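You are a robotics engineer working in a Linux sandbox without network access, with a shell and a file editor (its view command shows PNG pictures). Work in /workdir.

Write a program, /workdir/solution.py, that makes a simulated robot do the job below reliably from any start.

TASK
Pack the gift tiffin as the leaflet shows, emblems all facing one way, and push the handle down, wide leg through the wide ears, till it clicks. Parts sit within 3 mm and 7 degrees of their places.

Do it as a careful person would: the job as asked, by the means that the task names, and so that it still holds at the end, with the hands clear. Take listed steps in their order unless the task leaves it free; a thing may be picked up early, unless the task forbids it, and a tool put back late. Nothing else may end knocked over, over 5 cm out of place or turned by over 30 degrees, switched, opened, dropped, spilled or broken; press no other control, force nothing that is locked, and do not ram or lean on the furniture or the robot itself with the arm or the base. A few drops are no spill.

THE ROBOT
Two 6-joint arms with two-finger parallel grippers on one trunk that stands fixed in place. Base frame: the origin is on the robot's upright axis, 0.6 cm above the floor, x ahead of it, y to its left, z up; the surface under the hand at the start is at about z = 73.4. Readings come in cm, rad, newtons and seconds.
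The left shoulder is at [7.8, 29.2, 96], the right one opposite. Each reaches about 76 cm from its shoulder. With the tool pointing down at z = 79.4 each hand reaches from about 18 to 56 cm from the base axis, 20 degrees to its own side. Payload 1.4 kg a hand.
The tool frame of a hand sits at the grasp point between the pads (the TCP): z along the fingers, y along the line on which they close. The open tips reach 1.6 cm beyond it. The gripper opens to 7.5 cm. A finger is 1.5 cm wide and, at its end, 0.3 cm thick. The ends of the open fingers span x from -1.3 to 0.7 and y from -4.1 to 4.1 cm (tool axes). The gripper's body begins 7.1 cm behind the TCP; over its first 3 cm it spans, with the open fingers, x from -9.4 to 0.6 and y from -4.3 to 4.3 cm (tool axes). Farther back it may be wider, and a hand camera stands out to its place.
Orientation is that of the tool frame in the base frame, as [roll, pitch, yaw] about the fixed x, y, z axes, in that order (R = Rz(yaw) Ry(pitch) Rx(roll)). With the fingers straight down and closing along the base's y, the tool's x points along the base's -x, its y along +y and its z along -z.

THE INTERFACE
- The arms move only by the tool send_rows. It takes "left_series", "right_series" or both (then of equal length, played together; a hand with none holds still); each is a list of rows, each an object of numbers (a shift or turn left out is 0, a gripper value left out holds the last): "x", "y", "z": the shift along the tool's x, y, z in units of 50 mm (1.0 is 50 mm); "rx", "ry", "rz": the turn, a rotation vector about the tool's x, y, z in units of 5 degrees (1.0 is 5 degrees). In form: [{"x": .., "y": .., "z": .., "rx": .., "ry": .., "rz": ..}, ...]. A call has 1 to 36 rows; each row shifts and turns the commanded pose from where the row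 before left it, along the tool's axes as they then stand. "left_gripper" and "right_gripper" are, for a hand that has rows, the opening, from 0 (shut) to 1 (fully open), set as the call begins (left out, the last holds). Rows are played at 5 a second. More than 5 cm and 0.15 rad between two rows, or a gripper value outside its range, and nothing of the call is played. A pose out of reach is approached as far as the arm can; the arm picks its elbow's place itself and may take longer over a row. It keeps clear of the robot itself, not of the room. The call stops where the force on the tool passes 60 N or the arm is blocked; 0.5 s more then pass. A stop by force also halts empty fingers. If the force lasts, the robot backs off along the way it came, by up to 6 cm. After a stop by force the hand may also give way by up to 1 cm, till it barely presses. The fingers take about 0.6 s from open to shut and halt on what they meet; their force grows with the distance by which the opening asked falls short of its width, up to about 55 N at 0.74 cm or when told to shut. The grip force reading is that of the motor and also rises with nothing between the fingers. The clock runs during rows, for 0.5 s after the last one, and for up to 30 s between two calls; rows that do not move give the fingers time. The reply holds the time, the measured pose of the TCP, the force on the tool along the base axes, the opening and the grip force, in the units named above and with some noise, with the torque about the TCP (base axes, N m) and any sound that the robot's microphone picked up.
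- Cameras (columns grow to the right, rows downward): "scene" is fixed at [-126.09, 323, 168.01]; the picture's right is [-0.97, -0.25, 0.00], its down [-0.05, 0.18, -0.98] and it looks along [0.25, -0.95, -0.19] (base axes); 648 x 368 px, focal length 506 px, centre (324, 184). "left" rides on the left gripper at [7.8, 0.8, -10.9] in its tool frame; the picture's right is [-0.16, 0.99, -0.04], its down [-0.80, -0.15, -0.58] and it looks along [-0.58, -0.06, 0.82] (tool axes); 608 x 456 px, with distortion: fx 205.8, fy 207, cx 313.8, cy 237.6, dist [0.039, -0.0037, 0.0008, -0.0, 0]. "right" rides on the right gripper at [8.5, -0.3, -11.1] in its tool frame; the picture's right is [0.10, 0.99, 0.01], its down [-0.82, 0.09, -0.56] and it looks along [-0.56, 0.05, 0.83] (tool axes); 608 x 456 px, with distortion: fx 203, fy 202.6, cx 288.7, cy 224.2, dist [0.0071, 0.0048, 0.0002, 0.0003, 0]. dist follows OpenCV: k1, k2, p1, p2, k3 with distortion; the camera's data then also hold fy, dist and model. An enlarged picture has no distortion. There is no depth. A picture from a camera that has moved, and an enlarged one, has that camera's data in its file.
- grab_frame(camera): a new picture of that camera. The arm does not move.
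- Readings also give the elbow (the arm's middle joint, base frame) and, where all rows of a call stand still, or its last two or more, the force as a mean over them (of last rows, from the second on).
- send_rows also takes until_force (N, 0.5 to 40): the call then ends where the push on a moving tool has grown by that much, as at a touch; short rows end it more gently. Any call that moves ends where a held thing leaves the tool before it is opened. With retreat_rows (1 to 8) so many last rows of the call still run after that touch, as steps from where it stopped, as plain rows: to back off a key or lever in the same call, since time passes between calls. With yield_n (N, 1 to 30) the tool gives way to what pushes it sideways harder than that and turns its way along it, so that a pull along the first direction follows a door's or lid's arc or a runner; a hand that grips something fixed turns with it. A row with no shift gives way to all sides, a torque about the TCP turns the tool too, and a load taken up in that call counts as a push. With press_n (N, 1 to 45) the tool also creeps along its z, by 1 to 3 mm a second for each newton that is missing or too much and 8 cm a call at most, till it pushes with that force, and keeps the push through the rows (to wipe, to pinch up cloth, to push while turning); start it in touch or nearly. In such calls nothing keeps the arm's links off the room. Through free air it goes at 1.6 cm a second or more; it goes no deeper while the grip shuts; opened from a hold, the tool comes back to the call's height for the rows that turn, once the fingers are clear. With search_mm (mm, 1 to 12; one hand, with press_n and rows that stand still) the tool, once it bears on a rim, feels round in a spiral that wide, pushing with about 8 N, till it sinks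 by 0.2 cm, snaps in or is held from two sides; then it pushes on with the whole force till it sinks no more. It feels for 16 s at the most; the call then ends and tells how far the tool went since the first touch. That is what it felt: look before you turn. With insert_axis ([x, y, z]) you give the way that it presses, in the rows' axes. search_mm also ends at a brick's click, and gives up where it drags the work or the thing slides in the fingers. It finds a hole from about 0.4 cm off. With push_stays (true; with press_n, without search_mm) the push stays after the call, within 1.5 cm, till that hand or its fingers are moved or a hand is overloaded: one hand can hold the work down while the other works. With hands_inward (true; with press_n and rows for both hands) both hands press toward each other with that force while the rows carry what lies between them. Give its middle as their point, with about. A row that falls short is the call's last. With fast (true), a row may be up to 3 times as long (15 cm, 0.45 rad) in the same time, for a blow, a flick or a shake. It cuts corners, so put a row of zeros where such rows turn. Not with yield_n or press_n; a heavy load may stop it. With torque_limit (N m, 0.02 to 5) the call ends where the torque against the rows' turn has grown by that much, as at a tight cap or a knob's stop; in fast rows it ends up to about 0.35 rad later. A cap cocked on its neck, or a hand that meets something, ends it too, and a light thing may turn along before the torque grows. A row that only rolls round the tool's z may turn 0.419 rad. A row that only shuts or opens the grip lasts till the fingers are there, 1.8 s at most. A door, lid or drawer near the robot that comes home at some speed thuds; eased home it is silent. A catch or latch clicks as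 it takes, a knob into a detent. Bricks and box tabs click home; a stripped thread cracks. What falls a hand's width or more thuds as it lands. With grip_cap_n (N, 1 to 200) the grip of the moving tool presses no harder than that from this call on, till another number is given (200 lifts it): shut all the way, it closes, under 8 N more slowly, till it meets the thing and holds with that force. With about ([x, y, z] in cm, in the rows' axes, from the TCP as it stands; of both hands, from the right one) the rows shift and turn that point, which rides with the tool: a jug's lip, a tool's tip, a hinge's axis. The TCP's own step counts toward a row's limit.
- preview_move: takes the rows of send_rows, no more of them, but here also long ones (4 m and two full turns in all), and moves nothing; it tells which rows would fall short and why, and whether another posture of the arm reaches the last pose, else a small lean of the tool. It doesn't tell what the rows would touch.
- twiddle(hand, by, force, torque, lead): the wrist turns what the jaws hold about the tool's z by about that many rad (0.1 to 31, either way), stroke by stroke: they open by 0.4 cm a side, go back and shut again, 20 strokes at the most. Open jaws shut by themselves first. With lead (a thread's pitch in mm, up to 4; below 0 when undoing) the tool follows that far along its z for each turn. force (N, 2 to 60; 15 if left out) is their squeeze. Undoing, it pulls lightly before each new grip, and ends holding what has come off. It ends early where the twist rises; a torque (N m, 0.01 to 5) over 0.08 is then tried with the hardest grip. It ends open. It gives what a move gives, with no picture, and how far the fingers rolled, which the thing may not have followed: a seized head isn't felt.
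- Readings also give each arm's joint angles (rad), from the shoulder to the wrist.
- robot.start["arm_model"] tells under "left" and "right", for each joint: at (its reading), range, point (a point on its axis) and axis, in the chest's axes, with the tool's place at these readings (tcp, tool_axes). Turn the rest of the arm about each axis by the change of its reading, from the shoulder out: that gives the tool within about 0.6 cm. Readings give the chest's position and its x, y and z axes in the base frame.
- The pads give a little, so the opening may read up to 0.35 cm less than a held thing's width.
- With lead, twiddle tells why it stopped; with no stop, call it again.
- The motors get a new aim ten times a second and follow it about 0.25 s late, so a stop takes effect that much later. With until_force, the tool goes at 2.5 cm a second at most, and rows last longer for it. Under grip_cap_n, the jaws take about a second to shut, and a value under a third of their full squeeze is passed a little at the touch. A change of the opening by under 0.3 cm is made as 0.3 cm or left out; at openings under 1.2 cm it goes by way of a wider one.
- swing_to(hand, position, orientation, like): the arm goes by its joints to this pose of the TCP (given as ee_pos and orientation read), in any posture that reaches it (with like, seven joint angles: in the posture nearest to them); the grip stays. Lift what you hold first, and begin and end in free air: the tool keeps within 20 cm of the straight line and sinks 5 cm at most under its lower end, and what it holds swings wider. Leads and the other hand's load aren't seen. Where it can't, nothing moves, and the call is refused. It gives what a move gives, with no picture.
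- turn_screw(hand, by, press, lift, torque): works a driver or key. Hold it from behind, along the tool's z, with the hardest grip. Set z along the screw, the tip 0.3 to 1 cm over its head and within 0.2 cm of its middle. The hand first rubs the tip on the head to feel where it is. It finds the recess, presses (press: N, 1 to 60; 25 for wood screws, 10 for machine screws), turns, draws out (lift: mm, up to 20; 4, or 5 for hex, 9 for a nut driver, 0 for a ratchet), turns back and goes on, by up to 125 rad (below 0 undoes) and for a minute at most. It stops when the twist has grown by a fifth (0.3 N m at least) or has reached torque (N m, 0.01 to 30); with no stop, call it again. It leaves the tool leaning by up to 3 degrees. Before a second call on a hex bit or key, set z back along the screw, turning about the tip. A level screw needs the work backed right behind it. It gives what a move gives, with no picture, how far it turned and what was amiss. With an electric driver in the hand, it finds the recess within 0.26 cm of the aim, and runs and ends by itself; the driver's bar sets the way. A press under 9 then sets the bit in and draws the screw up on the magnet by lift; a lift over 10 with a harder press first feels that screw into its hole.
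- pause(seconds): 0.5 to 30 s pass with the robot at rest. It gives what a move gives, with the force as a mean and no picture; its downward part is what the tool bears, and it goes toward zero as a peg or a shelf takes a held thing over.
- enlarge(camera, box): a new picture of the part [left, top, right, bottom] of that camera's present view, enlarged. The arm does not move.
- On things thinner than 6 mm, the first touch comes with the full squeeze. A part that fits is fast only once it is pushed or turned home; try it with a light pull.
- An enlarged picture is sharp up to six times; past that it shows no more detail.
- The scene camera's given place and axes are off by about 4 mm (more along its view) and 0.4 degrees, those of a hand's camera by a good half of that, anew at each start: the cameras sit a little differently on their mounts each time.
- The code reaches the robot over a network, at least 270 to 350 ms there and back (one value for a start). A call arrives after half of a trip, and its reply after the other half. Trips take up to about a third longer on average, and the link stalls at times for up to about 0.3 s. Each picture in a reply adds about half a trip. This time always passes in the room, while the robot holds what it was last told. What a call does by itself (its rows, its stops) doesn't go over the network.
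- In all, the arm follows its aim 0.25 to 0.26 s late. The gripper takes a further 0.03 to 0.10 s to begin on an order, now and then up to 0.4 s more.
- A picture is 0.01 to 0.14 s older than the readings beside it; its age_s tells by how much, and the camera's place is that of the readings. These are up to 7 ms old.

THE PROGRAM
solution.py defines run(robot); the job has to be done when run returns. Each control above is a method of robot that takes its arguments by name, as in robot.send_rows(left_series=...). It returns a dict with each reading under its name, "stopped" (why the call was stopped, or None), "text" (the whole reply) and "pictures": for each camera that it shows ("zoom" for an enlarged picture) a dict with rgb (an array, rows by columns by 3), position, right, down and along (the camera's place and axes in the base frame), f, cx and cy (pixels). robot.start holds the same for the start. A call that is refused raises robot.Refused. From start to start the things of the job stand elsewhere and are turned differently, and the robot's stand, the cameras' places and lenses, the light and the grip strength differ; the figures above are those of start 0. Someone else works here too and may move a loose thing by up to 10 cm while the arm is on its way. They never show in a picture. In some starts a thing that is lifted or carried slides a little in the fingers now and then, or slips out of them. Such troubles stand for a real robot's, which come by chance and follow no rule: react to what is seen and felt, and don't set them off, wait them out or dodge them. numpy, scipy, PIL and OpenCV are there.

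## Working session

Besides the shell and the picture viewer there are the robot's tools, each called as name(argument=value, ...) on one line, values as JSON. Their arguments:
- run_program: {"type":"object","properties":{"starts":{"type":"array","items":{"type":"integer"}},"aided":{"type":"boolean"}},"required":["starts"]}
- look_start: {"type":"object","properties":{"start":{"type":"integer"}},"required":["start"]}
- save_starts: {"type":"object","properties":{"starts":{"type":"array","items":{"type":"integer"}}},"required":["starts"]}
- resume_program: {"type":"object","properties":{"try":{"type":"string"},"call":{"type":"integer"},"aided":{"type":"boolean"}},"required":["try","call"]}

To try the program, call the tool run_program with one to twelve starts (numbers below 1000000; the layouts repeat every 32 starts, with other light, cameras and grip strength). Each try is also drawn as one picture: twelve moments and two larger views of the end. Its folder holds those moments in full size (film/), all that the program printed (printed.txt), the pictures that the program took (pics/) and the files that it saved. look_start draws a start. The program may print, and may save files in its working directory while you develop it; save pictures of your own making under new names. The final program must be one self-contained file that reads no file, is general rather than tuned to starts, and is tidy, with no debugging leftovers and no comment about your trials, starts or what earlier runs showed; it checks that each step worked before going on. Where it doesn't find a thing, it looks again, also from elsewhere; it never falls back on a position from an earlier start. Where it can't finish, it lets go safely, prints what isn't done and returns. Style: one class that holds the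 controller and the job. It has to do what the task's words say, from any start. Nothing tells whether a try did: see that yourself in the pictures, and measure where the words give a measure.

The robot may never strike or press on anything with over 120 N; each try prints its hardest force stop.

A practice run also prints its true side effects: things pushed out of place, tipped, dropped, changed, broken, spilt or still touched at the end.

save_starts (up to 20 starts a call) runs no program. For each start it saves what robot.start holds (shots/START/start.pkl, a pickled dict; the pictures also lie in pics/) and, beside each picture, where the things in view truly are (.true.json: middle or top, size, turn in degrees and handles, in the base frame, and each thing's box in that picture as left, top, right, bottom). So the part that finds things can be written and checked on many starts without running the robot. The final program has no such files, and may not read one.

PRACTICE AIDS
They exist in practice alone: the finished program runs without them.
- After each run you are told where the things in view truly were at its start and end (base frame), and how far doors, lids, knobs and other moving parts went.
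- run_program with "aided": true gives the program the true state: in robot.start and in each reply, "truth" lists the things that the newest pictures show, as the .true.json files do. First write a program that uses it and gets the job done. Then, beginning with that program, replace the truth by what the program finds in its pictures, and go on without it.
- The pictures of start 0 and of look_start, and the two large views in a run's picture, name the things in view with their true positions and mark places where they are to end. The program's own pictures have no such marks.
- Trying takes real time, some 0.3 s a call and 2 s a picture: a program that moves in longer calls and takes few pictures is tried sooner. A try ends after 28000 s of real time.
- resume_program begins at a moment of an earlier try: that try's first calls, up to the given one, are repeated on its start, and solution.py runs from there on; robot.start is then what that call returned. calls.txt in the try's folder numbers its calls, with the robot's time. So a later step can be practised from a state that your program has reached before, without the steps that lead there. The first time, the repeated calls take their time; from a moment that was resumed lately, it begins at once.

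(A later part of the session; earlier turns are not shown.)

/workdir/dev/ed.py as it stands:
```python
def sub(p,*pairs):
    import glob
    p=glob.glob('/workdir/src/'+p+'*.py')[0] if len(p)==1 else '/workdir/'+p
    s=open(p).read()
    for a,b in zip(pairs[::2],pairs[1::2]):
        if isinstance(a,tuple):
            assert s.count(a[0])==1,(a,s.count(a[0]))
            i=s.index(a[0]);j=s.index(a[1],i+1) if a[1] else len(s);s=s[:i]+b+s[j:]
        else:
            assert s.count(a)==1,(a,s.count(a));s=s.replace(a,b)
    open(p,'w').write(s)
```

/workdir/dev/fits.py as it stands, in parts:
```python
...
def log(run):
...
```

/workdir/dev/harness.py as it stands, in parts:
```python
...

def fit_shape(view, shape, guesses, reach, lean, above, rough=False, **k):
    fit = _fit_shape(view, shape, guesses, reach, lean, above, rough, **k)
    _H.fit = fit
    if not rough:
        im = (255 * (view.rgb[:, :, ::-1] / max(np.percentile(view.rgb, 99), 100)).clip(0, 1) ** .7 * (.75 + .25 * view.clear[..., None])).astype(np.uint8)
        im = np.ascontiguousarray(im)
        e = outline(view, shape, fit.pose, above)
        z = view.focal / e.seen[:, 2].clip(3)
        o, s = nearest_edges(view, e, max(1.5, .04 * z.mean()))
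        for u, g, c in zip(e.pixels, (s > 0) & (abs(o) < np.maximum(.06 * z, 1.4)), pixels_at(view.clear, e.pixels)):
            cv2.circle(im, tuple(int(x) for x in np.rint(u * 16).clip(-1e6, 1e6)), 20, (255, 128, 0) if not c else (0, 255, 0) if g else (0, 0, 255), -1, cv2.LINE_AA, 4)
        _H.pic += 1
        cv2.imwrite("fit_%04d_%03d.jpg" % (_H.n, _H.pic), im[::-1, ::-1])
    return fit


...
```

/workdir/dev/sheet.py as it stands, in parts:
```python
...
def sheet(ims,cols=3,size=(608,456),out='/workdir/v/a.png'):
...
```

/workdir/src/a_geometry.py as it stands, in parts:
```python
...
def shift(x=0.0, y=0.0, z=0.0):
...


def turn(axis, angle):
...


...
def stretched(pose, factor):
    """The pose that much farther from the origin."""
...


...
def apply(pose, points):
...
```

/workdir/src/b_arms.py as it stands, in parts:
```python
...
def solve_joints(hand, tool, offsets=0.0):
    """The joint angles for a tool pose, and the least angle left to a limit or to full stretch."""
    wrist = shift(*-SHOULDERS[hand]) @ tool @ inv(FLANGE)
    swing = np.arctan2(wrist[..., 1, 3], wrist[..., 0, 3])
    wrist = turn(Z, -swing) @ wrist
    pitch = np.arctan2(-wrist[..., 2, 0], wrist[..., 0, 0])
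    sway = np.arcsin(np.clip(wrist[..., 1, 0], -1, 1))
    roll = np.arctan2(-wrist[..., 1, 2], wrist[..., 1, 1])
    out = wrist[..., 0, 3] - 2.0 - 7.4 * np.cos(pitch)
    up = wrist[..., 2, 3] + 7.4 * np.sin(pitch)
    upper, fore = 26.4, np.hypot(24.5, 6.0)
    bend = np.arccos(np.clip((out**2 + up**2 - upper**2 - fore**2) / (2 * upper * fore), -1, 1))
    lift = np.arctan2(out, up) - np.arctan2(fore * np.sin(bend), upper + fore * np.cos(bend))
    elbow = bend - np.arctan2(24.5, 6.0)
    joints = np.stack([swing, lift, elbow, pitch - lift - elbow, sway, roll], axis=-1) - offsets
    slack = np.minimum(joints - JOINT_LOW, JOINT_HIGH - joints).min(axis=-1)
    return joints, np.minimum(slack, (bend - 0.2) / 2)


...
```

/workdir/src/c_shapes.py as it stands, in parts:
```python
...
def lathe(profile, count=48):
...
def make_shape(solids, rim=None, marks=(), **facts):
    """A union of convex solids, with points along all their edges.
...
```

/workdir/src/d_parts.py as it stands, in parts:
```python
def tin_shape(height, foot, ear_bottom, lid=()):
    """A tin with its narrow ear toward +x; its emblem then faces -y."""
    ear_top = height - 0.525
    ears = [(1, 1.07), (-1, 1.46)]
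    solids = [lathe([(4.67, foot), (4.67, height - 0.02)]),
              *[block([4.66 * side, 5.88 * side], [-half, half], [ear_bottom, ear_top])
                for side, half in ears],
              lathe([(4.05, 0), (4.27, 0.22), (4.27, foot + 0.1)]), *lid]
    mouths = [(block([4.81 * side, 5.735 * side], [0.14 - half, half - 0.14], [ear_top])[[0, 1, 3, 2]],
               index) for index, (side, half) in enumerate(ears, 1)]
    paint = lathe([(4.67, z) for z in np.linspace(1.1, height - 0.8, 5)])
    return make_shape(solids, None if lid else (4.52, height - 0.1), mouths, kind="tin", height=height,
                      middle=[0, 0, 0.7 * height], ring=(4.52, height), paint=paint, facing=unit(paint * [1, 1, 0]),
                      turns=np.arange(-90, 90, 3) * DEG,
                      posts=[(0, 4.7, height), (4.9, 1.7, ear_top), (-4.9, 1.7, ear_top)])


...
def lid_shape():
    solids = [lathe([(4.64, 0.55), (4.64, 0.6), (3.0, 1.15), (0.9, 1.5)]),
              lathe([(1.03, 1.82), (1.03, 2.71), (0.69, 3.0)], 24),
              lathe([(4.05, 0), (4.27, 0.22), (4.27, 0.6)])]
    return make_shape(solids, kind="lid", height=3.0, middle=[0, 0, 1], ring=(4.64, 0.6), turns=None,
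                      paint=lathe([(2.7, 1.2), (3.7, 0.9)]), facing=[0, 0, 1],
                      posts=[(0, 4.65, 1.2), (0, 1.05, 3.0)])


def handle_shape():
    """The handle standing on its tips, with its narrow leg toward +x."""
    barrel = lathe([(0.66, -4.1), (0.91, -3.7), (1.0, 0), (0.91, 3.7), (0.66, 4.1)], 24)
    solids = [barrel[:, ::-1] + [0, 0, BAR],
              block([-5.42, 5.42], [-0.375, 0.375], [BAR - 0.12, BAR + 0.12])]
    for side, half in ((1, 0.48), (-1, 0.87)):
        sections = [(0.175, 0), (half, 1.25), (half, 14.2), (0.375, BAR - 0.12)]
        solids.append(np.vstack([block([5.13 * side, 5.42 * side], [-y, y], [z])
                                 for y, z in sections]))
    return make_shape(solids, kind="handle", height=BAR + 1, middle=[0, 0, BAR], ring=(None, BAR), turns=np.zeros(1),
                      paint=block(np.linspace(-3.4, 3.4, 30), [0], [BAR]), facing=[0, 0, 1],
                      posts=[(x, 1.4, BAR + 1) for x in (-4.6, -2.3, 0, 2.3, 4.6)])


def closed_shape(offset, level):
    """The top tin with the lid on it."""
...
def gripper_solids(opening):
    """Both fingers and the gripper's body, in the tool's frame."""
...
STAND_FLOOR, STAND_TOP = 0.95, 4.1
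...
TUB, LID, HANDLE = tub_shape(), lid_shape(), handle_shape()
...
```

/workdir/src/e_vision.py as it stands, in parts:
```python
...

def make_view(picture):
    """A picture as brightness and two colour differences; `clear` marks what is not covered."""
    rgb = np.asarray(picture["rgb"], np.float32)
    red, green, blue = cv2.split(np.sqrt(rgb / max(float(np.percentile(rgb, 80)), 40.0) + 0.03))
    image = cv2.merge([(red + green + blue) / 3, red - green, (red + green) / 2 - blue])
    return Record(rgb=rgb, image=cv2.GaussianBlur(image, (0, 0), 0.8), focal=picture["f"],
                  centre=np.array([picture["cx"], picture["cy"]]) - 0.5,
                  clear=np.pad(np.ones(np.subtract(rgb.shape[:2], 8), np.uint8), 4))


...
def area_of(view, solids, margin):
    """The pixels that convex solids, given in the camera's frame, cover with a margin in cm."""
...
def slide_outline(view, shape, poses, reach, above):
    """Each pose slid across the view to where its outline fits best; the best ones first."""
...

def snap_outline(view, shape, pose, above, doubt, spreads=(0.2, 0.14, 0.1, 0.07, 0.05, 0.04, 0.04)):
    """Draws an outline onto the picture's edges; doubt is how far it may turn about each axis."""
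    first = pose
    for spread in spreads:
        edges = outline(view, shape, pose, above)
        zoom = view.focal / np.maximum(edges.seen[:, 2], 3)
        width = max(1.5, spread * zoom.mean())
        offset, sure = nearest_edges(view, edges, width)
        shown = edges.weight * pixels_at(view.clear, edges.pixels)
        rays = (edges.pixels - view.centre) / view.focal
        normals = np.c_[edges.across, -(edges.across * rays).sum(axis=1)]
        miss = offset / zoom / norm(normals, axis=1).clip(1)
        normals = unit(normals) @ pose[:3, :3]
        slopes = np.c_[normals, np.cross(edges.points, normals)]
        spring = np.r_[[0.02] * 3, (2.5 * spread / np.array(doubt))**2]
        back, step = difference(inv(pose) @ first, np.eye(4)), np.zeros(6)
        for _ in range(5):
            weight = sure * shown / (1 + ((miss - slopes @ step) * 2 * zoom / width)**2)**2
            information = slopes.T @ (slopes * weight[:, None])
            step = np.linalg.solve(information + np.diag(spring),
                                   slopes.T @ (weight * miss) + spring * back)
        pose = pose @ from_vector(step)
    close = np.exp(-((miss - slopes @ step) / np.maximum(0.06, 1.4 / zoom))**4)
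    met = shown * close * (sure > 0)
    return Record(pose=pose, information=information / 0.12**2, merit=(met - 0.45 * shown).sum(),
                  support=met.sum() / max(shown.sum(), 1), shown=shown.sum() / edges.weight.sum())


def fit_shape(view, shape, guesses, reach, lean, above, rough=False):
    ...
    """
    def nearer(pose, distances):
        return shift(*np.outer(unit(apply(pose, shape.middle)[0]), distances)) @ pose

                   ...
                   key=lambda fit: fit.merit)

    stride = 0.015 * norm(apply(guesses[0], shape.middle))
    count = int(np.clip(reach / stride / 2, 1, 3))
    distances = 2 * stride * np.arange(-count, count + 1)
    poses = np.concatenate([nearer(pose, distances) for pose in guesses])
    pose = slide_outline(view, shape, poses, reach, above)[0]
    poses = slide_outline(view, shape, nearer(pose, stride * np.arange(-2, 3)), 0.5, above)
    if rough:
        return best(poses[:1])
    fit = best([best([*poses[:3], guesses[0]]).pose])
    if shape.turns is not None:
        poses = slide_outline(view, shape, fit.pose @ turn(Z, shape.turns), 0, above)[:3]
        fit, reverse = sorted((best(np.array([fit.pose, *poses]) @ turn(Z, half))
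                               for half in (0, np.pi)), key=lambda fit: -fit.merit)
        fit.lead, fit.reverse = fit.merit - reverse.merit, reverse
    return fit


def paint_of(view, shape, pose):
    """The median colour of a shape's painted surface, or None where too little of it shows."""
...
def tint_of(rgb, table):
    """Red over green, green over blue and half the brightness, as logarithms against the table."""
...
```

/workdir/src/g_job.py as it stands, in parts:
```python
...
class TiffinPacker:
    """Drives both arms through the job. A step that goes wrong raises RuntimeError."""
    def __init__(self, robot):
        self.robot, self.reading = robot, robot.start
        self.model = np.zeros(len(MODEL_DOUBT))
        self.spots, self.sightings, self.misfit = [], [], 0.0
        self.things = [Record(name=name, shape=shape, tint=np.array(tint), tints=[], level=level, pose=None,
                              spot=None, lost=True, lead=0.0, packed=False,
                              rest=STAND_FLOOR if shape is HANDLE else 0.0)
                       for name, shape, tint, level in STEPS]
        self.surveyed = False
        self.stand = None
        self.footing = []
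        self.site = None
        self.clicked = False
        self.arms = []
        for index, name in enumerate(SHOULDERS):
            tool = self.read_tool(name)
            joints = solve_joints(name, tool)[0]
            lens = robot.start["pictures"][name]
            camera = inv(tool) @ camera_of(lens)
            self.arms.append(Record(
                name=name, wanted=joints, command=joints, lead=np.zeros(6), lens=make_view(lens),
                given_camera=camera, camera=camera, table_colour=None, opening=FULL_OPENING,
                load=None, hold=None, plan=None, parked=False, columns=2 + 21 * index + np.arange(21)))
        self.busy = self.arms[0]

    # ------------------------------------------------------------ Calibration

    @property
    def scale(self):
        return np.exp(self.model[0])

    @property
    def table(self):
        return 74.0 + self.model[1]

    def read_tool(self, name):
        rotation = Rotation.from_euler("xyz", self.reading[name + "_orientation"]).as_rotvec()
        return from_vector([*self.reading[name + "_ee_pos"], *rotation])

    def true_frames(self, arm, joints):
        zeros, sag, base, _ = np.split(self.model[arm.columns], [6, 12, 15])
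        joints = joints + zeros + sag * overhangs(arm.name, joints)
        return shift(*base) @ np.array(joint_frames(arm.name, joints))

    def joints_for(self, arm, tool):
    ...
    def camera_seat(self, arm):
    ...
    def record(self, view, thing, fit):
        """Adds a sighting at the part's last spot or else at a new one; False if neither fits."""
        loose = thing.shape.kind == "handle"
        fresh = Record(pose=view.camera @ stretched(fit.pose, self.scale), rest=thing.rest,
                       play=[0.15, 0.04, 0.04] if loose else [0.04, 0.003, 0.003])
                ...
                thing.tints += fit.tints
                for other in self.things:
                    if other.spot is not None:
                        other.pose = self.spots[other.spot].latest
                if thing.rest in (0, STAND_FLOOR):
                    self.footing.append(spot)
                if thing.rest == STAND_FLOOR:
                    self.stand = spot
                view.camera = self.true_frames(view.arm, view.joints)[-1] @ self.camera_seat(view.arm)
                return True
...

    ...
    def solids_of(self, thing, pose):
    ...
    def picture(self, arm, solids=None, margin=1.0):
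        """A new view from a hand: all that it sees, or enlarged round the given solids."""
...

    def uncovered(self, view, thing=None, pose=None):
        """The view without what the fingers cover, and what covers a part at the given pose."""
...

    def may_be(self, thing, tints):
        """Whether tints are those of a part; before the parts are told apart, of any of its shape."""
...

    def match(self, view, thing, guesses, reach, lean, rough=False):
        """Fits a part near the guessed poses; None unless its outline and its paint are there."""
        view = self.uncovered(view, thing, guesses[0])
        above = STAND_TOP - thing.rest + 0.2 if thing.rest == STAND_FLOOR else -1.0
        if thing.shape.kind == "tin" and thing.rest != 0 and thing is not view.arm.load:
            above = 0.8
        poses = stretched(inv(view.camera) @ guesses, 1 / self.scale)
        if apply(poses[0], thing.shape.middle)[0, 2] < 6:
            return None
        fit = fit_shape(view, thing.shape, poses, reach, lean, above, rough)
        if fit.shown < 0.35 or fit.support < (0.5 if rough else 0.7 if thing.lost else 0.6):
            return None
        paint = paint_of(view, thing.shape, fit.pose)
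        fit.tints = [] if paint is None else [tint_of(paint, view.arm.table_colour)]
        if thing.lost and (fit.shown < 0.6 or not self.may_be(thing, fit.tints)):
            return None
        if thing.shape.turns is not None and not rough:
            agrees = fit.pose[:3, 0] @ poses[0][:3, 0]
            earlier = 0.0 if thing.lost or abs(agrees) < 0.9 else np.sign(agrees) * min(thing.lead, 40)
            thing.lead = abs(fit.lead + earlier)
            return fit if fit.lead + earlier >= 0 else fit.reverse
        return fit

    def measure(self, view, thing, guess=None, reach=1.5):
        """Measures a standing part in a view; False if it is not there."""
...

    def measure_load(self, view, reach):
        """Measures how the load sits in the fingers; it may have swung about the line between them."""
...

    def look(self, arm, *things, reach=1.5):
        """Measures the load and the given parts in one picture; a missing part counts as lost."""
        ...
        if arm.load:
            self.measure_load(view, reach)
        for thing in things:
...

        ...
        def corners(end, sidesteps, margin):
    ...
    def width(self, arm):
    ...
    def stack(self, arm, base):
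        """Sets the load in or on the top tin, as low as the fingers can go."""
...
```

```bash
cd /workdir && grep -v "   \. " runs/021_start27/trace.txt | tail -22 | cut -c1-170; cd dev; python3 fits.py 021_start27 "range(345,360)" 3 640; echo; sed -n '/THREAD/,$p' ../runs/021_start11/trace.txt | cut -c1-150
```

```text
 324  773   load lid sup 0.88 sh 0.74 [38.18 1.18 93.67] y17.8 l1.6 moved [0.06 0.00 0.00 -0.06 -0.91 0.03] w1.91 ERR[-1.14 -0.86 0.24] tilt 1
 324  773   see r red tin sup 0.88 sh 0.59 lead 20 #31 [38.55 1.01 84.83] y-103.1 l0.0 mf 218/70 s0.977 t73.90 ERR[-1.15 -0.69 0.08] dyaw -0.1
 327  779   settled in 3 [-0.03 0.01 0.05 0.49 -0.32 0.01] F [-3 -3 -1]
 328  779   load lid sup 0.93 sh 0.75 [38.77 1.16 91.51] y16.8 l2.9 moved [-0.22 0.01 0.07 -0.44 -3.44 0.17] w1.91 ERR[-1.08 -0.90 0.27] tilt 3
 328  779   see r red tin sup 0.89 sh 0.54 lead 25 #31 [38.65 0.91 84.85] y-103.2 l0.1 mf 225/71 s0.977 t73.90 ERR[-1.06 -0.79 0.09] dyaw -0.2
 331  786   settled in 3 [0.00 0.04 0.13 -0.05 -0.00 0.11] F [3 4 1]
 333  789   LET_GO
 336  795  SEATED lid [0.00 0.00 0.00] yaw 120.0 lean 0.0
 336  795  PICK handle right cost 4.8 tilt 53 to [38.65 0.91 79.37] y-103.2 l0.0
 337  800   went r [58.9 -26.0 93.9] q [0.34 0.90 -0.61 0.79 -0.82 -0.44] miss [0.0 -0.2 0.1 -0.7 0.2 0.2]
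 338  800   see r handle sup 0.88 sh 1.00 lead 104 #8 [62.38 -30.79 74.72] y-154.8 l2.5 mf 232/72 s0.976 t73.88 ERR[-1.12 -1.26 -0.04] dyaw 0.2 tilt 2
 340  803   see r handle sup 0.86 sh 0.92 lead 94 #8 [62.35 -30.73 74.69] y-154.9 l2.4 mf 233/73 s0.976 t73.88 ERR[-1.15 -1.20 -0.06] dyaw 0.1 tilt 2
 341  806   settled in 1 [0.08 0.03 -0.10 0.32 0.13 0.32] F [0 -0 2]
 343  809   settled in 1 [0.05 0.01 -0.02 0.96 -0.08 0.73] F [-10 -3 1]
 348  816   load handle sup 0.87 sh 0.77 lead 128 [62.95 -31.04 81.17] y-153.5 l5.4 moved [-0.27 -0.50 0.55 2.77 -1.68 -0.19] w1.87 ERR[-1.13 -0.94 -0.01] dyaw -0.5 tilt 
 348  816  THREAD
 349  823   went r [38.2 0.7 107.7] q [1.05 0.43 -0.41 0.99 -0.70 -0.60] miss [0.3 0.6 -0.1 1.3 0.2 0.8]
 350  823   load handle sup 0.91 sh 0.77 lead 114 [38.41 0.28 92.37] y-104.1 l1.3 moved [-0.02 -0.01 -0.00 0.02 -0.08 0.07] w1.87 ERR[-1.03 -0.83 0.22] dyaw -0.1 tilt 2
 350  823   see r red tin sup 0.72 sh 0.88 lead 4 #33 [38.66 0.97 84.90] y-102.5 l0.1 mf 236/74 s0.977 t73.88 ERR[-1.04 -0.74 0.15] dyaw 0.5
 351  826   settled in 1 [0.12 0.01 -0.10 -0.04 -0.10 -0.06] F [2 8 2]
 352  826   load handle sup 0.88 sh 0.77 lead 110 [38.54 0.92 90.47] y-102.5 l0.2 moved [0.02 0.02 -0.00 0.01 0.05 -0.02] w1.87 ERR[-0.85 -0.96 0.13] dyaw -0.5
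 352  826  END cpu 62
5

 329  749  THREAD
 331  760   went r [33.0 -10.6 107.0] q [0.19 0.23 -0.11 1.32 0.88 0.12] miss [-0.4 0.6 0.2 1.8 0.5 0.6]
 332  760   load handle sup 0.93 sh 0.75 lead 84 [33.67 -10.49 91.38] y5.6 l1.8 moved [-0.03 0.01 0.04 -0.06 -0.15 0.07] w1.85 ERR[-0.93 0.84 0.26] dy
 332  760   see r red tin sup 0.77 sh 0.92 lead 20 #26 [33.10 -10.21 84.31] y7.4 l0.1 mf 196/70 s0.970 t73.34 ERR[-1.10 0.79 0.24] dyaw 1.4
 333  763      . [0.29 0.13 -0.03 0.22 -0.42 -0.28] z105.2 F [0 1 2] w1.85
 334  765      . [0.23 0.10 0.14 0.26 -0.65 -0.28] z105.2 F [-6 1 -3] w1.85
 335  767      . [-0.01 0.06 0.07 0.08 -0.27 -0.17] z105.2 F [2 1 -0] w1.85
 335  767   settled in 3 [-0.01 0.06 0.07 0.08 -0.27 -0.17] F [2 1 -0]
 336  767   load handle sup 0.98 sh 0.75 lead 85 [33.13 -10.28 89.62] y7.6 l0.2 moved [0.01 -0.02 0.03 -0.10 0.05 0.04] w1.85 ERR[-0.83 0.62 0.23] dya
 336  767   see r red tin sup 0.79 sh 0.84 lead 14 #26 [33.22 -10.43 84.32] y7.2 l0.1 mf 205/71 s0.970 t73.34 ERR[-0.99 0.57 0.25] dyaw 1.2
 337  770      . [-0.04 -0.14 -0.09 -0.09 -0.23 -0.19] z104.3 F [2 0 3] w1.85
 338  772      . [-0.08 0.09 0.04 -0.10 -0.18 -0.08] z104.3 F [3 1 1] w1.85
 339  773      . [-0.08 0.09 0.04 -0.10 -0.18 -0.08] z104.3 F [4 -0 2] w1.85
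 340  775      . [0.05 -0.01 0.15 -0.10 -0.24 -0.31] z104.3 F [7 -1 2] w1.85
 341  777      . [-0.01 0.04 0.13 -0.11 -0.12 -0.20] z104.3 F [1 0 -2] w1.85
 341  777   settled in 5 [-0.01 0.04 0.13 -0.11 -0.12 -0.20] F [1 0 -2]
 342  778      . [0.11 0.03 -0.05 -0.19 -0.37 -0.20] z103.6 F [5 0 2] w1.85
 343  780      . [0.10 0.04 -0.06 -0.19 -0.37 -0.20] z102.9 F [5 1 1] w1.85
 344  781      . [0.06 0.02 -0.17 -0.22 -0.20 -0.20] z102.0 F [3 -0 1] w1.85
 345  783      . [0.01 -0.05 -0.01 -0.27 0.14 -0.32] z101.0 F [2 -0 1] w1.85
 346  784      . [0.02 -0.09 -0.05 -0.25 0.03 -0.37] z100.1 F [-1 -1 2] w1.85
 347  786      . [0.07 -0.05 -0.10 -0.24 -0.03 -0.37] z99.1 F [0 0 1] w1.85
 348  788      . [0.07 -0.05 -0.05 -0.21 -0.25 -0.31] z98.2 F [-0 -0 2] w1.85
 349  789      . [0.04 -0.02 -0.11 -0.19 -0.37 -0.20] z97.2 F [-2 -1 1] w1.85
 350  791      . [0.04 -0.03 -0.03 -0.19 -0.37 -0.20] z96.3 F [-1 -0 2] w1.85
 351  792      . [0.05 0.02 0.01 -0.21 -0.26 -0.20] z95.3 F [-0 0 1] w1.85
 352  794      . [0.10 0.03 -0.04 -0.16 -0.59 -0.08] z94.3 F [-0 -0 2] w1.85
 353  796      . [0.07 -0.14 -0.07 -0.51 -0.59 -0.21] z94.1 F [-3 -0 3] w1.85
 353  796   LET_GO
 355  800      . [-0.36 -0.03 0.12 -0.72 0.27 -0.11] z97.4 F [3 1 -1] w2.86
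 356  800   see r handle sup 0.69 sh 0.94 lead 43 #27 [32.96 -10.04 78.69] y7.5 l0.9 mf 205/72 s0.970 t73.34 ERR[-1.02 0.66 0.20] dyaw 0.5
 356  800  SEATED handle [-0.26 0.39 -0.18] yaw 0.3 lean 0.9
 356  800  PRESS
 357  806   went r [33.0 -10.2 98.3] q [0.61 0.25 -0.05 1.18 0.02 -0.05] miss [0.1 -0.4 0.2 -1.1 -1.4 -0.8]
 358  806   see r handle sup 0.63 sh 0.86 lead 26 #27 [33.12 -10.03 78.74] y7.5 l0.7 mf 207/73 s0.971 t73.34 ERR[-0.89 0.63 0.25] dyaw 0.5
 360  810      . [0.05 -0.21 0.06 -0.97 -1.00 -0.33] z96.7 F [4 4 2] w0.53
 361  812      . [-0.00 -0.11 0.08 -0.97 -1.00 -0.16] z96.7 F [2 3 0] w0.53
 362  814      . [-0.04 -0.06 0.04 -1.05 -0.91 -0.05] z96.7 F [2 2 -1] w0.53
 362  814   settled in 3 [-0.04 -0.06 0.04 -1.05 -0.91 -0.05] F [2 2 -1]
 366  819   !! heard: snap
 367  821      . [-0.28 -0.04 -0.05 -1.46 -0.30 -0.05] z98.3 F [-6 -2 -3] w0.53
 368  827  END cpu 65
```

View /workdir/v/a.png

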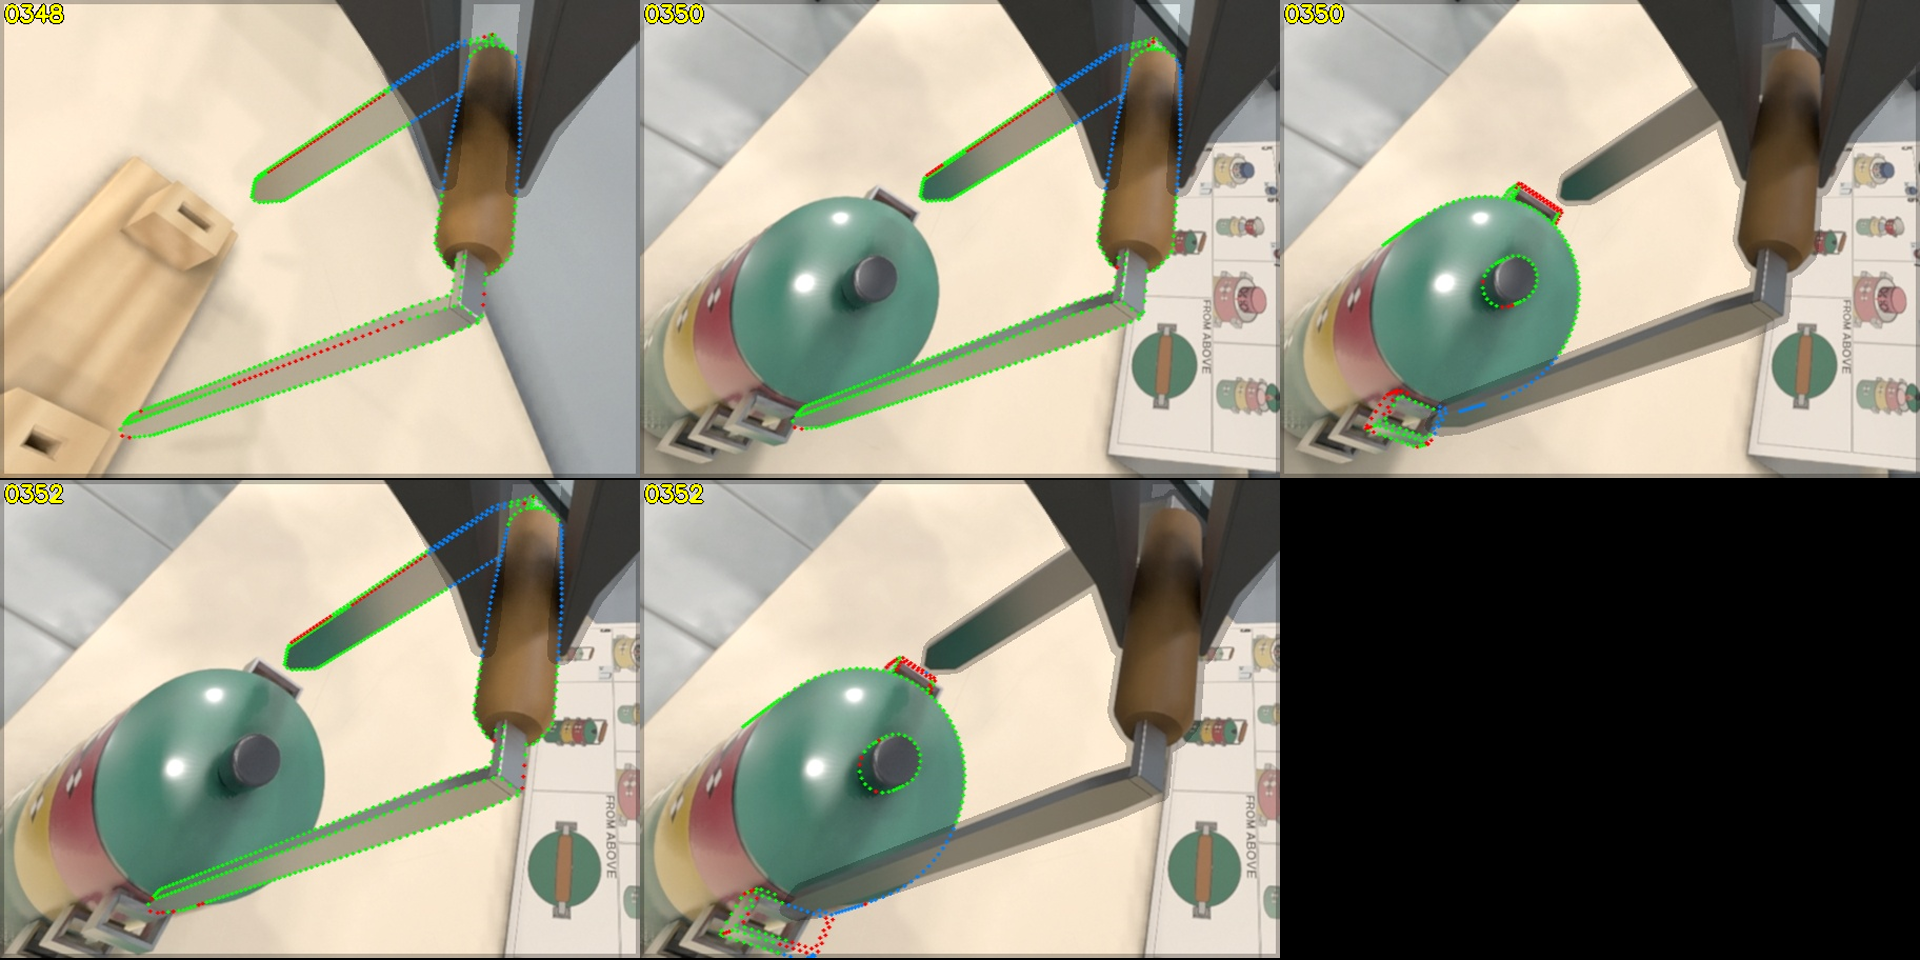

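```bash
cd /workdir/dev && cat > st.py <<'E'
from lib import *
from fits import log
import lib
def state(run,call):
    f=[f for f in sorted(glob.glob(f'/workdir/runs/{run}/state_*.pkl')) if int(f[-8:-4])<=call][-1]
    job=TiffinPacker.__new__(TiffinPacker);u=pickle.Unpickler(open(f,'rb'));u.persistent_load=lambda n:vars(lib)[n];vars(job).update(u.load());return job
def view_at(job,L,call):
    n,k,r=L[call];arm=job.arms[k['camera']=='right'];job.reading=[r for n,k,r in L[:call] if 'clock' in r][-1]
    job.robot=Record(enlarge=lambda **k:r);return job.picture(arm)
E
cat > lidcal.py <<'E'
from st import *
for run,calls in (('021_start0',(384,387)),('021_start11',(332,336)),('021_start27',(350,352))):
    L=list(log(run))
    for c in calls:
        job=state(run,c);v=view_at(job,L,c);red=job.things[5];P=stretched(inv(v.camera)@red.pose,1/job.scale);out=[]
        for lv in (4.0,4.1,4.2,4.3,4.4,4.5):
            best=[]
            for o in [(0,0),(.12,0),(-.12,0),(0,.12),(0,-.12)]:
                sh=closed_shape(o,lv);p=slide_outline(v,sh,P[None],1,.8)[0];f=snap_outline(v,sh,p,.8,(.015,.015,.1));best.append((round(f.support,2),o))
            out.append('%.2f%s'%max(best))
        print(run,c,*out)
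E
python3 lidcal.py; grep -h "lid\|red tiffin" ../runs/021_start2/*.txt | grep -v " see \| load \|PICK\|SEATED" | head -5 | cut -c1-250;  ls ../runs/021_start2 | grep -v "fit_\|state_"
```

```text
021_start0 384 0.71(0, 0.12) 0.74(0, 0.12) 0.86(0, 0.12) 0.81(0, 0) 0.82(0, 0) 0.76(0.12, 0)
021_start0 387 0.75(0, 0.12) 0.76(0, 0.12) 0.88(0, 0.12) 0.86(0, 0) 0.87(0, 0) 0.79(0, 0)
021_start11 332 0.67(0.12, 0) 0.67(0.12, 0) 0.75(0.12, 0) 0.79(0, 0) 0.80(0, 0) 0.79(0, 0)
021_start11 336 0.66(0, 0.12) 0.65(0, 0.12) 0.70(0.12, 0) 0.73(0, 0) 0.76(0, 0) 0.76(0, 0)
021_start27 350 0.61(-0.12, 0) 0.62(0, 0.12) 0.69(0, 0.12) 0.66(0, 0) 0.71(0, 0) 0.72(0, 0)
021_start27 352 0.60(-0.12, 0) 0.63(-0.12, 0) 0.66(0, 0.12) 0.70(0, 0) 0.74(0, 0) 0.74(0, 0)
FOUND dee[29 28]-121/42 fir[55 29] sec[39 -18] yel[26 46]82/58 che[41 -4] red[28 70]-94/50 jam[39 14] lid[42 45] han[56 13]-84/52 calls 39 mf 31/20
calls.txt
film
film.png
log.pkl
pics
printed.txt
solution.py
trace.txt
```

```bash
cd /workdir/dev && python3 - <<'E'
from st import *
ims=[]
for run,cs in (('021_start27',(328,350)),('021_start0',(349,356,387)),('021_start11',(336,))):
    for c in cs:
        fs=sorted(glob.glob(f'/workdir/runs/{run}/fit_{c:04d}_*.jpg'));im=cv2.imread(fs[-1] if c in(350,387,336) else fs[0]);print(im.shape);ims.append(lab(im,c))
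sheet(ims,3,(660,495))
L=list(log('021_start0'))
for t in L[408][2]['truth']: print(t['name'],t['centre'],t['foot_top_z'],t['size'])
E
```

```text
(454, 608, 3)
(454, 608, 3)
(454, 608, 3)
(454, 608, 3)
(454, 608, 3)
(454, 608, 3)
deep tiffin tin [41.4, 9.8, 77.2] [73.4, 80.9] [11.6, 9.3, 7.5]
choco cookie tub [41.3, 9.3, 75.4] [73.9, 77.0] [5.5, 5.5, 3.1]
choco cookie tub [41.4, 9.6, 78.5] [77.0, 80.0] [5.5, 5.5, 3.1]
yellow tiffin tin [41.3, 9.8, 82.7] [80.3, 85.1] [11.6, 9.3, 4.8]
cheese cookie tub [41.1, 9.6, 82.6] [81.1, 84.2] [5.5, 5.5, 3.1]
red tiffin tin [41.2, 9.7, 86.9] [84.5, 89.3] [11.6, 9.3, 4.8]
jam cookie tub [41.2, 9.7, 86.8] [85.3, 88.4] [5.5, 5.5, 3.1]
tiffin lid [41.2, 9.6, 90.2] [88.7, 91.7] [9.2, 9.2, 3.0]
tiffin handle [41.4, 9.8, 87.1] [78.9, 95.2] [10.6, 2.0, 16.3]
handle stand [66.3, -5.4, 75.4] [73.4, 77.5] [16.3, 7.7, 4.0]
```

View /workdir/v/a.png

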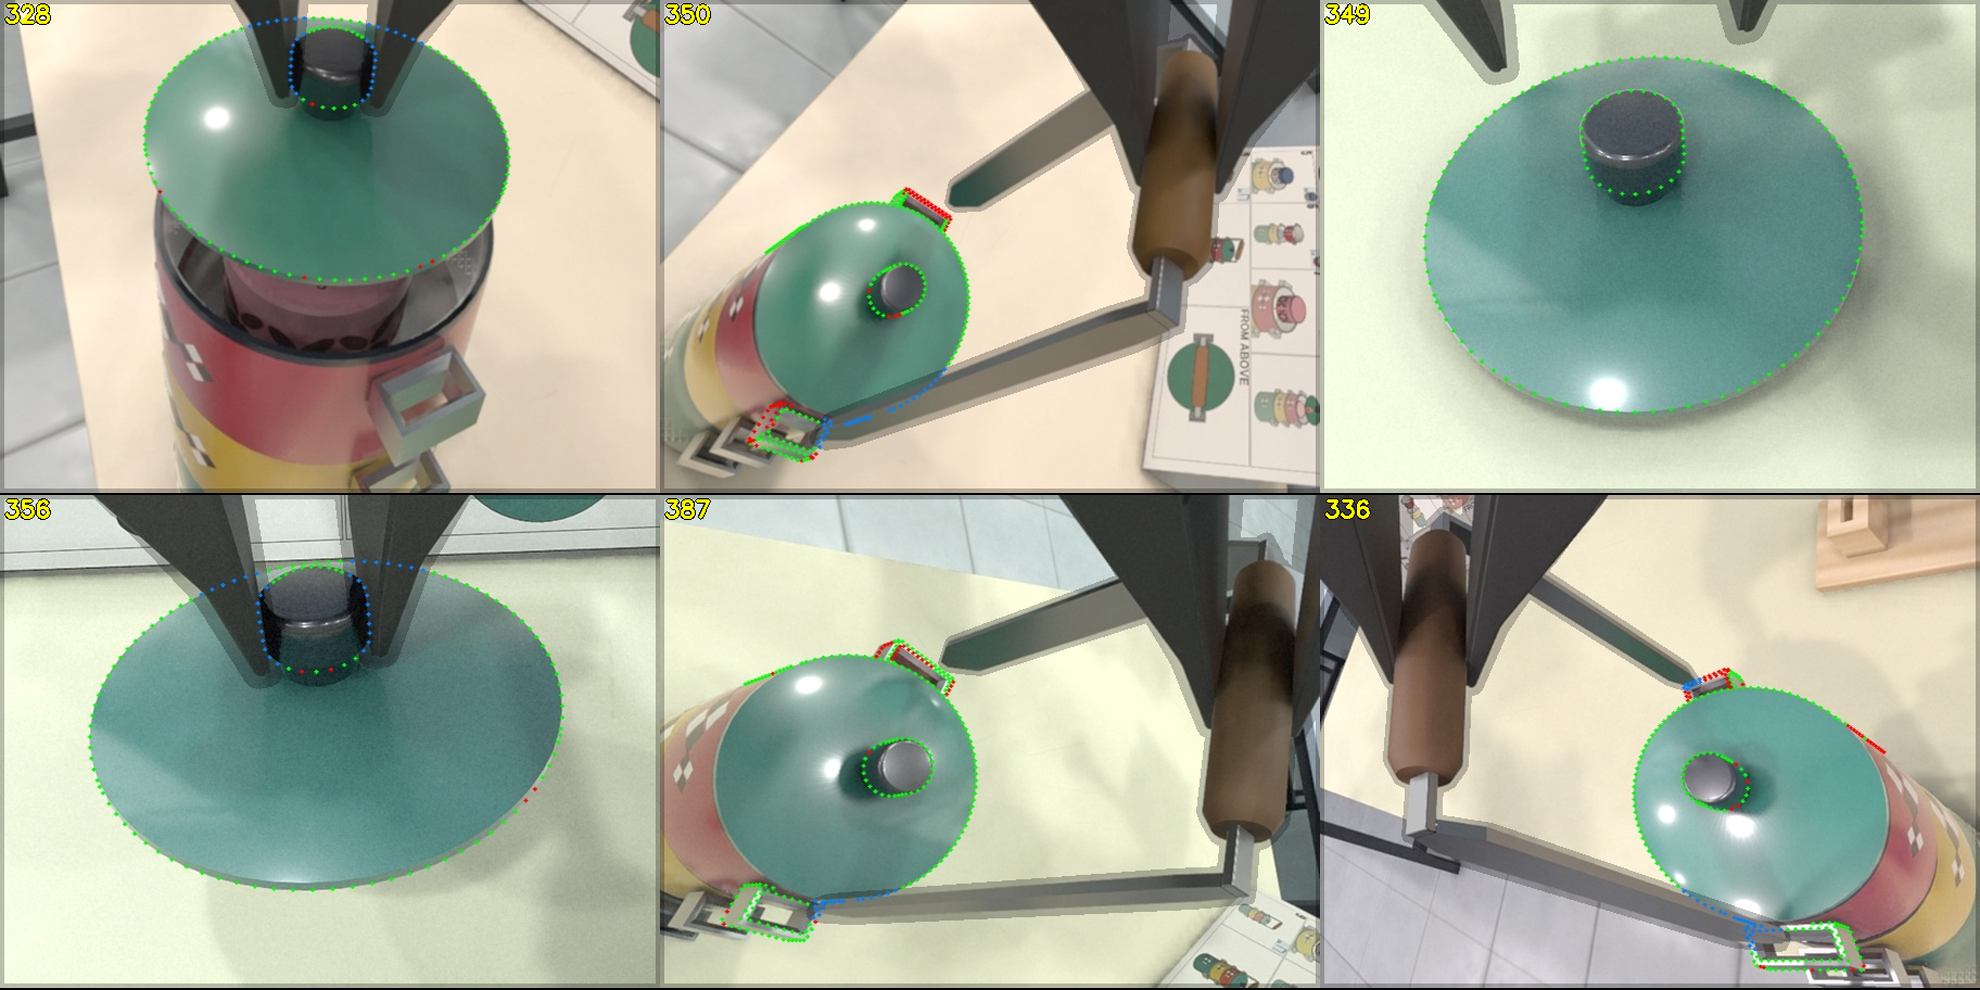

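```bash
cd /workdir && cp -r src src_v1 && cd dev && cat > /tmp/e1.py <<'E'
from ed import sub
sub('b', "    return joints, np.minimum(slack, (bend - 0.2) / 2)", "    return joints, np.minimum(slack, (upper + fore - np.hypot(out, up) - 0.55) / 15)")
sub('d', ("    solids = [lathe([(4.64, 0.55)", "def handle_shape"), '''    solids = [lathe([(4.64, 0.67), (4.64, 0.72), (3.0, 1.27), (0.9, 1.62)]),
              lathe([(1.03, 1.94), (1.03, 2.83), (0.69, 3.12)], 24),
              lathe([(4.05, 0), (4.27, 0.22), (4.27, 0.7)])]
    return make_shape(solids, kind="lid", height=3.12, middle=[0, 0, 1], ring=(4.64, 0.7), turns=None,
                      paint=lathe([(2.7, 1.3), (3.7, 1.0)]), facing=[0, 0, 1],
                      posts=[(0, 4.65, 1.3), (0, 1.05, 3.1)])


''',
'''    paint = lathe([(4.67, z)''','''    seams = [(corners[48:96], 4) for corners in lid[:1]]
    paint = lathe([(4.67, z)''', 'mouths, kind','mouths + seams, kind')
sub('e', ("def fit_shape(", "    def nearer"), '''def fit_shape(view, shape, guesses, reach, lean, above, halves=(0,)):
    """The best fit of a shape within reach of any guessed pose, leaning about that far from it.

    A shape with a wide and a narrow end is also tried turned, near each of the given angles; the
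    result's `rival` is then the worst of those fits. With no angle, the fit is only a rough one.
    """
''', "    if rough:\n", "    if not halves:\n",
("        fit, reverse = sorted(", "    return fit\n\n\ndef paint_of"), '''        fits = sorted((best(np.array([fit.pose, *poses]) @ turn(Z, half)) for half in halves),
                      key=lambda fit: fit.merit)
        return Record(**vars(fits[-1]), rival=fits[0])
''',
"def snap_outline(view, shape, pose, above, doubt, spreads=(0.2, 0.14, 0.1, 0.07, 0.05, 0.04, 0.04)):", "def snap_outline(view, shape, pose, above, doubt, spreads=SPREADS):",
"def make_view(picture):", '''# How far from an outline edges are sought, in cm, round after round.
SPREADS = (0.2, 0.14, 0.1, 0.07, 0.05, 0.04, 0.04)


def make_view(picture):''')
sub('g',
"load=None, hold=None, plan=None, parked=False,", "load=None, hold=None, plan=None, way_out=None, parked=False,",
'''    def read_tool(self, name):''','''    @property
    def packed(self):
        return [thing for thing in self.things if thing.packed]

    @property
    def base(self):
        """The top tin of the stack."""
        return next((thing for thing in self.packed[::-1] if thing.shape.kind == "tin"), None)

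    def read_tool(self, name):''',
'''                for other in self.things:
                    if other.spot is not None:
                        other.pose = self.spots[other.spot].latest
''','''                for other in self.things:
                    if other.spot is not None:
                        other.pose = self.spots[other.spot].latest
                for other in self.packed:
                    if other is not self.base:
                        rise = (other.rest - self.base.rest) * self.scale
                        other.spot, other.pose = None, shift(z=rise) @ self.base.pose
''',
("    def uncovered(", "    def may_be("), '''    def near_wall(self, view):
        """The pixels in which the top tin's wall stands before what is in the tin."""
        pose, height = inv(view.camera) @ self.base.pose, self.base.shape.height
        mouth = apply(pose, lathe([(4.42, height), (4.42, height + 1)]) * self.scale)
        return area_of(view, self.solids_of(self.base, pose)[:1], 0.1) & (1 - area_of(view, [mouth], -0.1))

    def uncovered(self, view, thing=None, pose=None):
        """The view without what the fingers cover, and what covers a part at the given pose."""
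        to_camera = inv(self.camera_seat(view.arm))
        covered = area_of(view, [apply(to_camera, piece) for piece in gripper_solids(self.width(view.arm))], 0.2)
        stacked = thing and self.is_over_stack(pose)
        if stacked and thing.shape is TUB:
            covered |= self.near_wall(view)
        for other in self.things if thing else []:
            if other is thing or other.lost or other.packed and stacked:
                continue
            mine, theirs = inv(view.camera) @ pose, inv(view.camera) @ other.pose
            nearer = norm(apply(theirs, other.shape.middle)) < norm(apply(mine, thing.shape.middle))
            if nearer or other is view.arm.load:
                area = area_of(view, self.solids_of(other, theirs), 0.15)
                inside = other.shape is TUB and self.is_over_stack(other.pose)
                covered |= area & (1 - self.near_wall(view)) if inside else area
        return Record(**{**vars(view), "clear": view.clear & (1 - covered)})

    def sunk_depth(self, thing, pose):
        """How much of a part's foot is hidden in the stack or in the handle's stand."""
        if thing.rest == STAND_FLOOR:
            return STAND_TOP - STAND_FLOOR + 0.2
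        if thing.shape is TUB or thing.rest == 0 or not self.is_over_stack(pose):
            return -1.0
        if thing.packed:
            return 0.8
        return self.base.shape.height - (pose - self.base.pose)[2, 3] / self.scale + (-0.3 if thing.shape is LID else 0.3)

''',
("    def match(", "    def measure(self"), '''    def match(self, view, thing, guesses, reach, lean, rough=False):
        """Fits a part near the guessed poses; None unless its outline and its paint are there."""
        view = self.uncovered(view, thing, guesses[0])
        poses = stretched(inv(view.camera) @ guesses, 1 / self.scale)
        if apply(poses[0], thing.shape.middle)[0, 2] < 6:
            return None
        known = thing.shape.turns is None or thing.packed or thing.lead > 60 and not thing.lost
        fit = fit_shape(view, thing.shape, poses, reach, lean, self.sunk_depth(thing, guesses[0]),
                        () if rough else (0,) if known else (0, np.pi))
        if fit.shown < 0.35 or fit.support < (0.5 if rough else 0.7 if thing.lost else 0.6):
            return None
        paint = paint_of(view, thing.shape, fit.pose)
        tints = [] if paint is None else [tint_of(paint, view.arm.table_colour)]
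        if thing.lost and (fit.shown < 0.6 or not self.may_be(thing, tints)):
            return None
        if not known and not rough:
            agrees = fit.pose[:3, 0] @ poses[0][:3, 0]
            earlier = 0.0 if thing.lost or abs(agrees) < 0.9 else np.sign(agrees) * min(thing.lead, 15)
            lead = fit.merit - fit.rival.merit + earlier
            thing.lead, fit = abs(lead), fit if lead >= 0 else fit.rival
        return Record(**vars(fit), tints=tints)

'''.replace(" or thing.lead > 60 and not thing.lost"," or self.is_over_stack(guesses[0]) and not thing.lost").replace("min(thing.lead, 15)","min(thing.lead, 20)"),
("    def measure_load(", "    def look("), '''    def measure_load(self, view):
        """Measures how the load sits in the fingers, and gives how far it has slid.

        It may be where it was, shifted, or swung about the line between the fingers; a greater
        change counts only if it fits the picture clearly better.
        """
        arm, thing, hold = view.arm, view.arm.load, view.arm.hold
        tool = view.camera @ inv(self.camera_seat(arm))
        plain, sunk = self.uncovered(view, thing, tool @ hold), self.sunk_depth(thing, tool @ hold)
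        pose = stretched(inv(self.camera_seat(arm)) @ hold, 1 / self.scale)
        fits = [snap_outline(plain, thing.shape, pose, sunk, [0.012] * 3, spreads) for spreads in ([0.04], SPREADS)]
        if fits[0].shown < 0.55 and thing.shape is TUB:
            fits = fits[:1]
        else:
            for swings in ([0], [0, 7, -7, 14, -14, 22, -22, 30, -30, 40, -40]):
                holds = shift(z=1) @ turn(Y, np.radians(swings)) @ shift(z=-1) @ hold
                fits += filter(None, [self.match(view, thing, tool @ holds, 1.5, 0.08)])
                if max(fit.support for fit in fits) > 0.8:
                    break
        fit = fits[np.argmax([fit.support - 0.035 * index for index, fit in enumerate(fits)])]
        if fit.support < 0.6:
            raise RuntimeError(f"the {thing.name} is not seen in the fingers")
        arm.hold = self.camera_seat(arm) @ stretched(fit.pose, self.scale)
        thing.pose = tool @ arm.hold
        return norm((arm.hold - hold)[:3, 3])

''', "self.measure_load(view, reach)", "self.measure_load(view)")
E
echo
```

```text
(no output)
```

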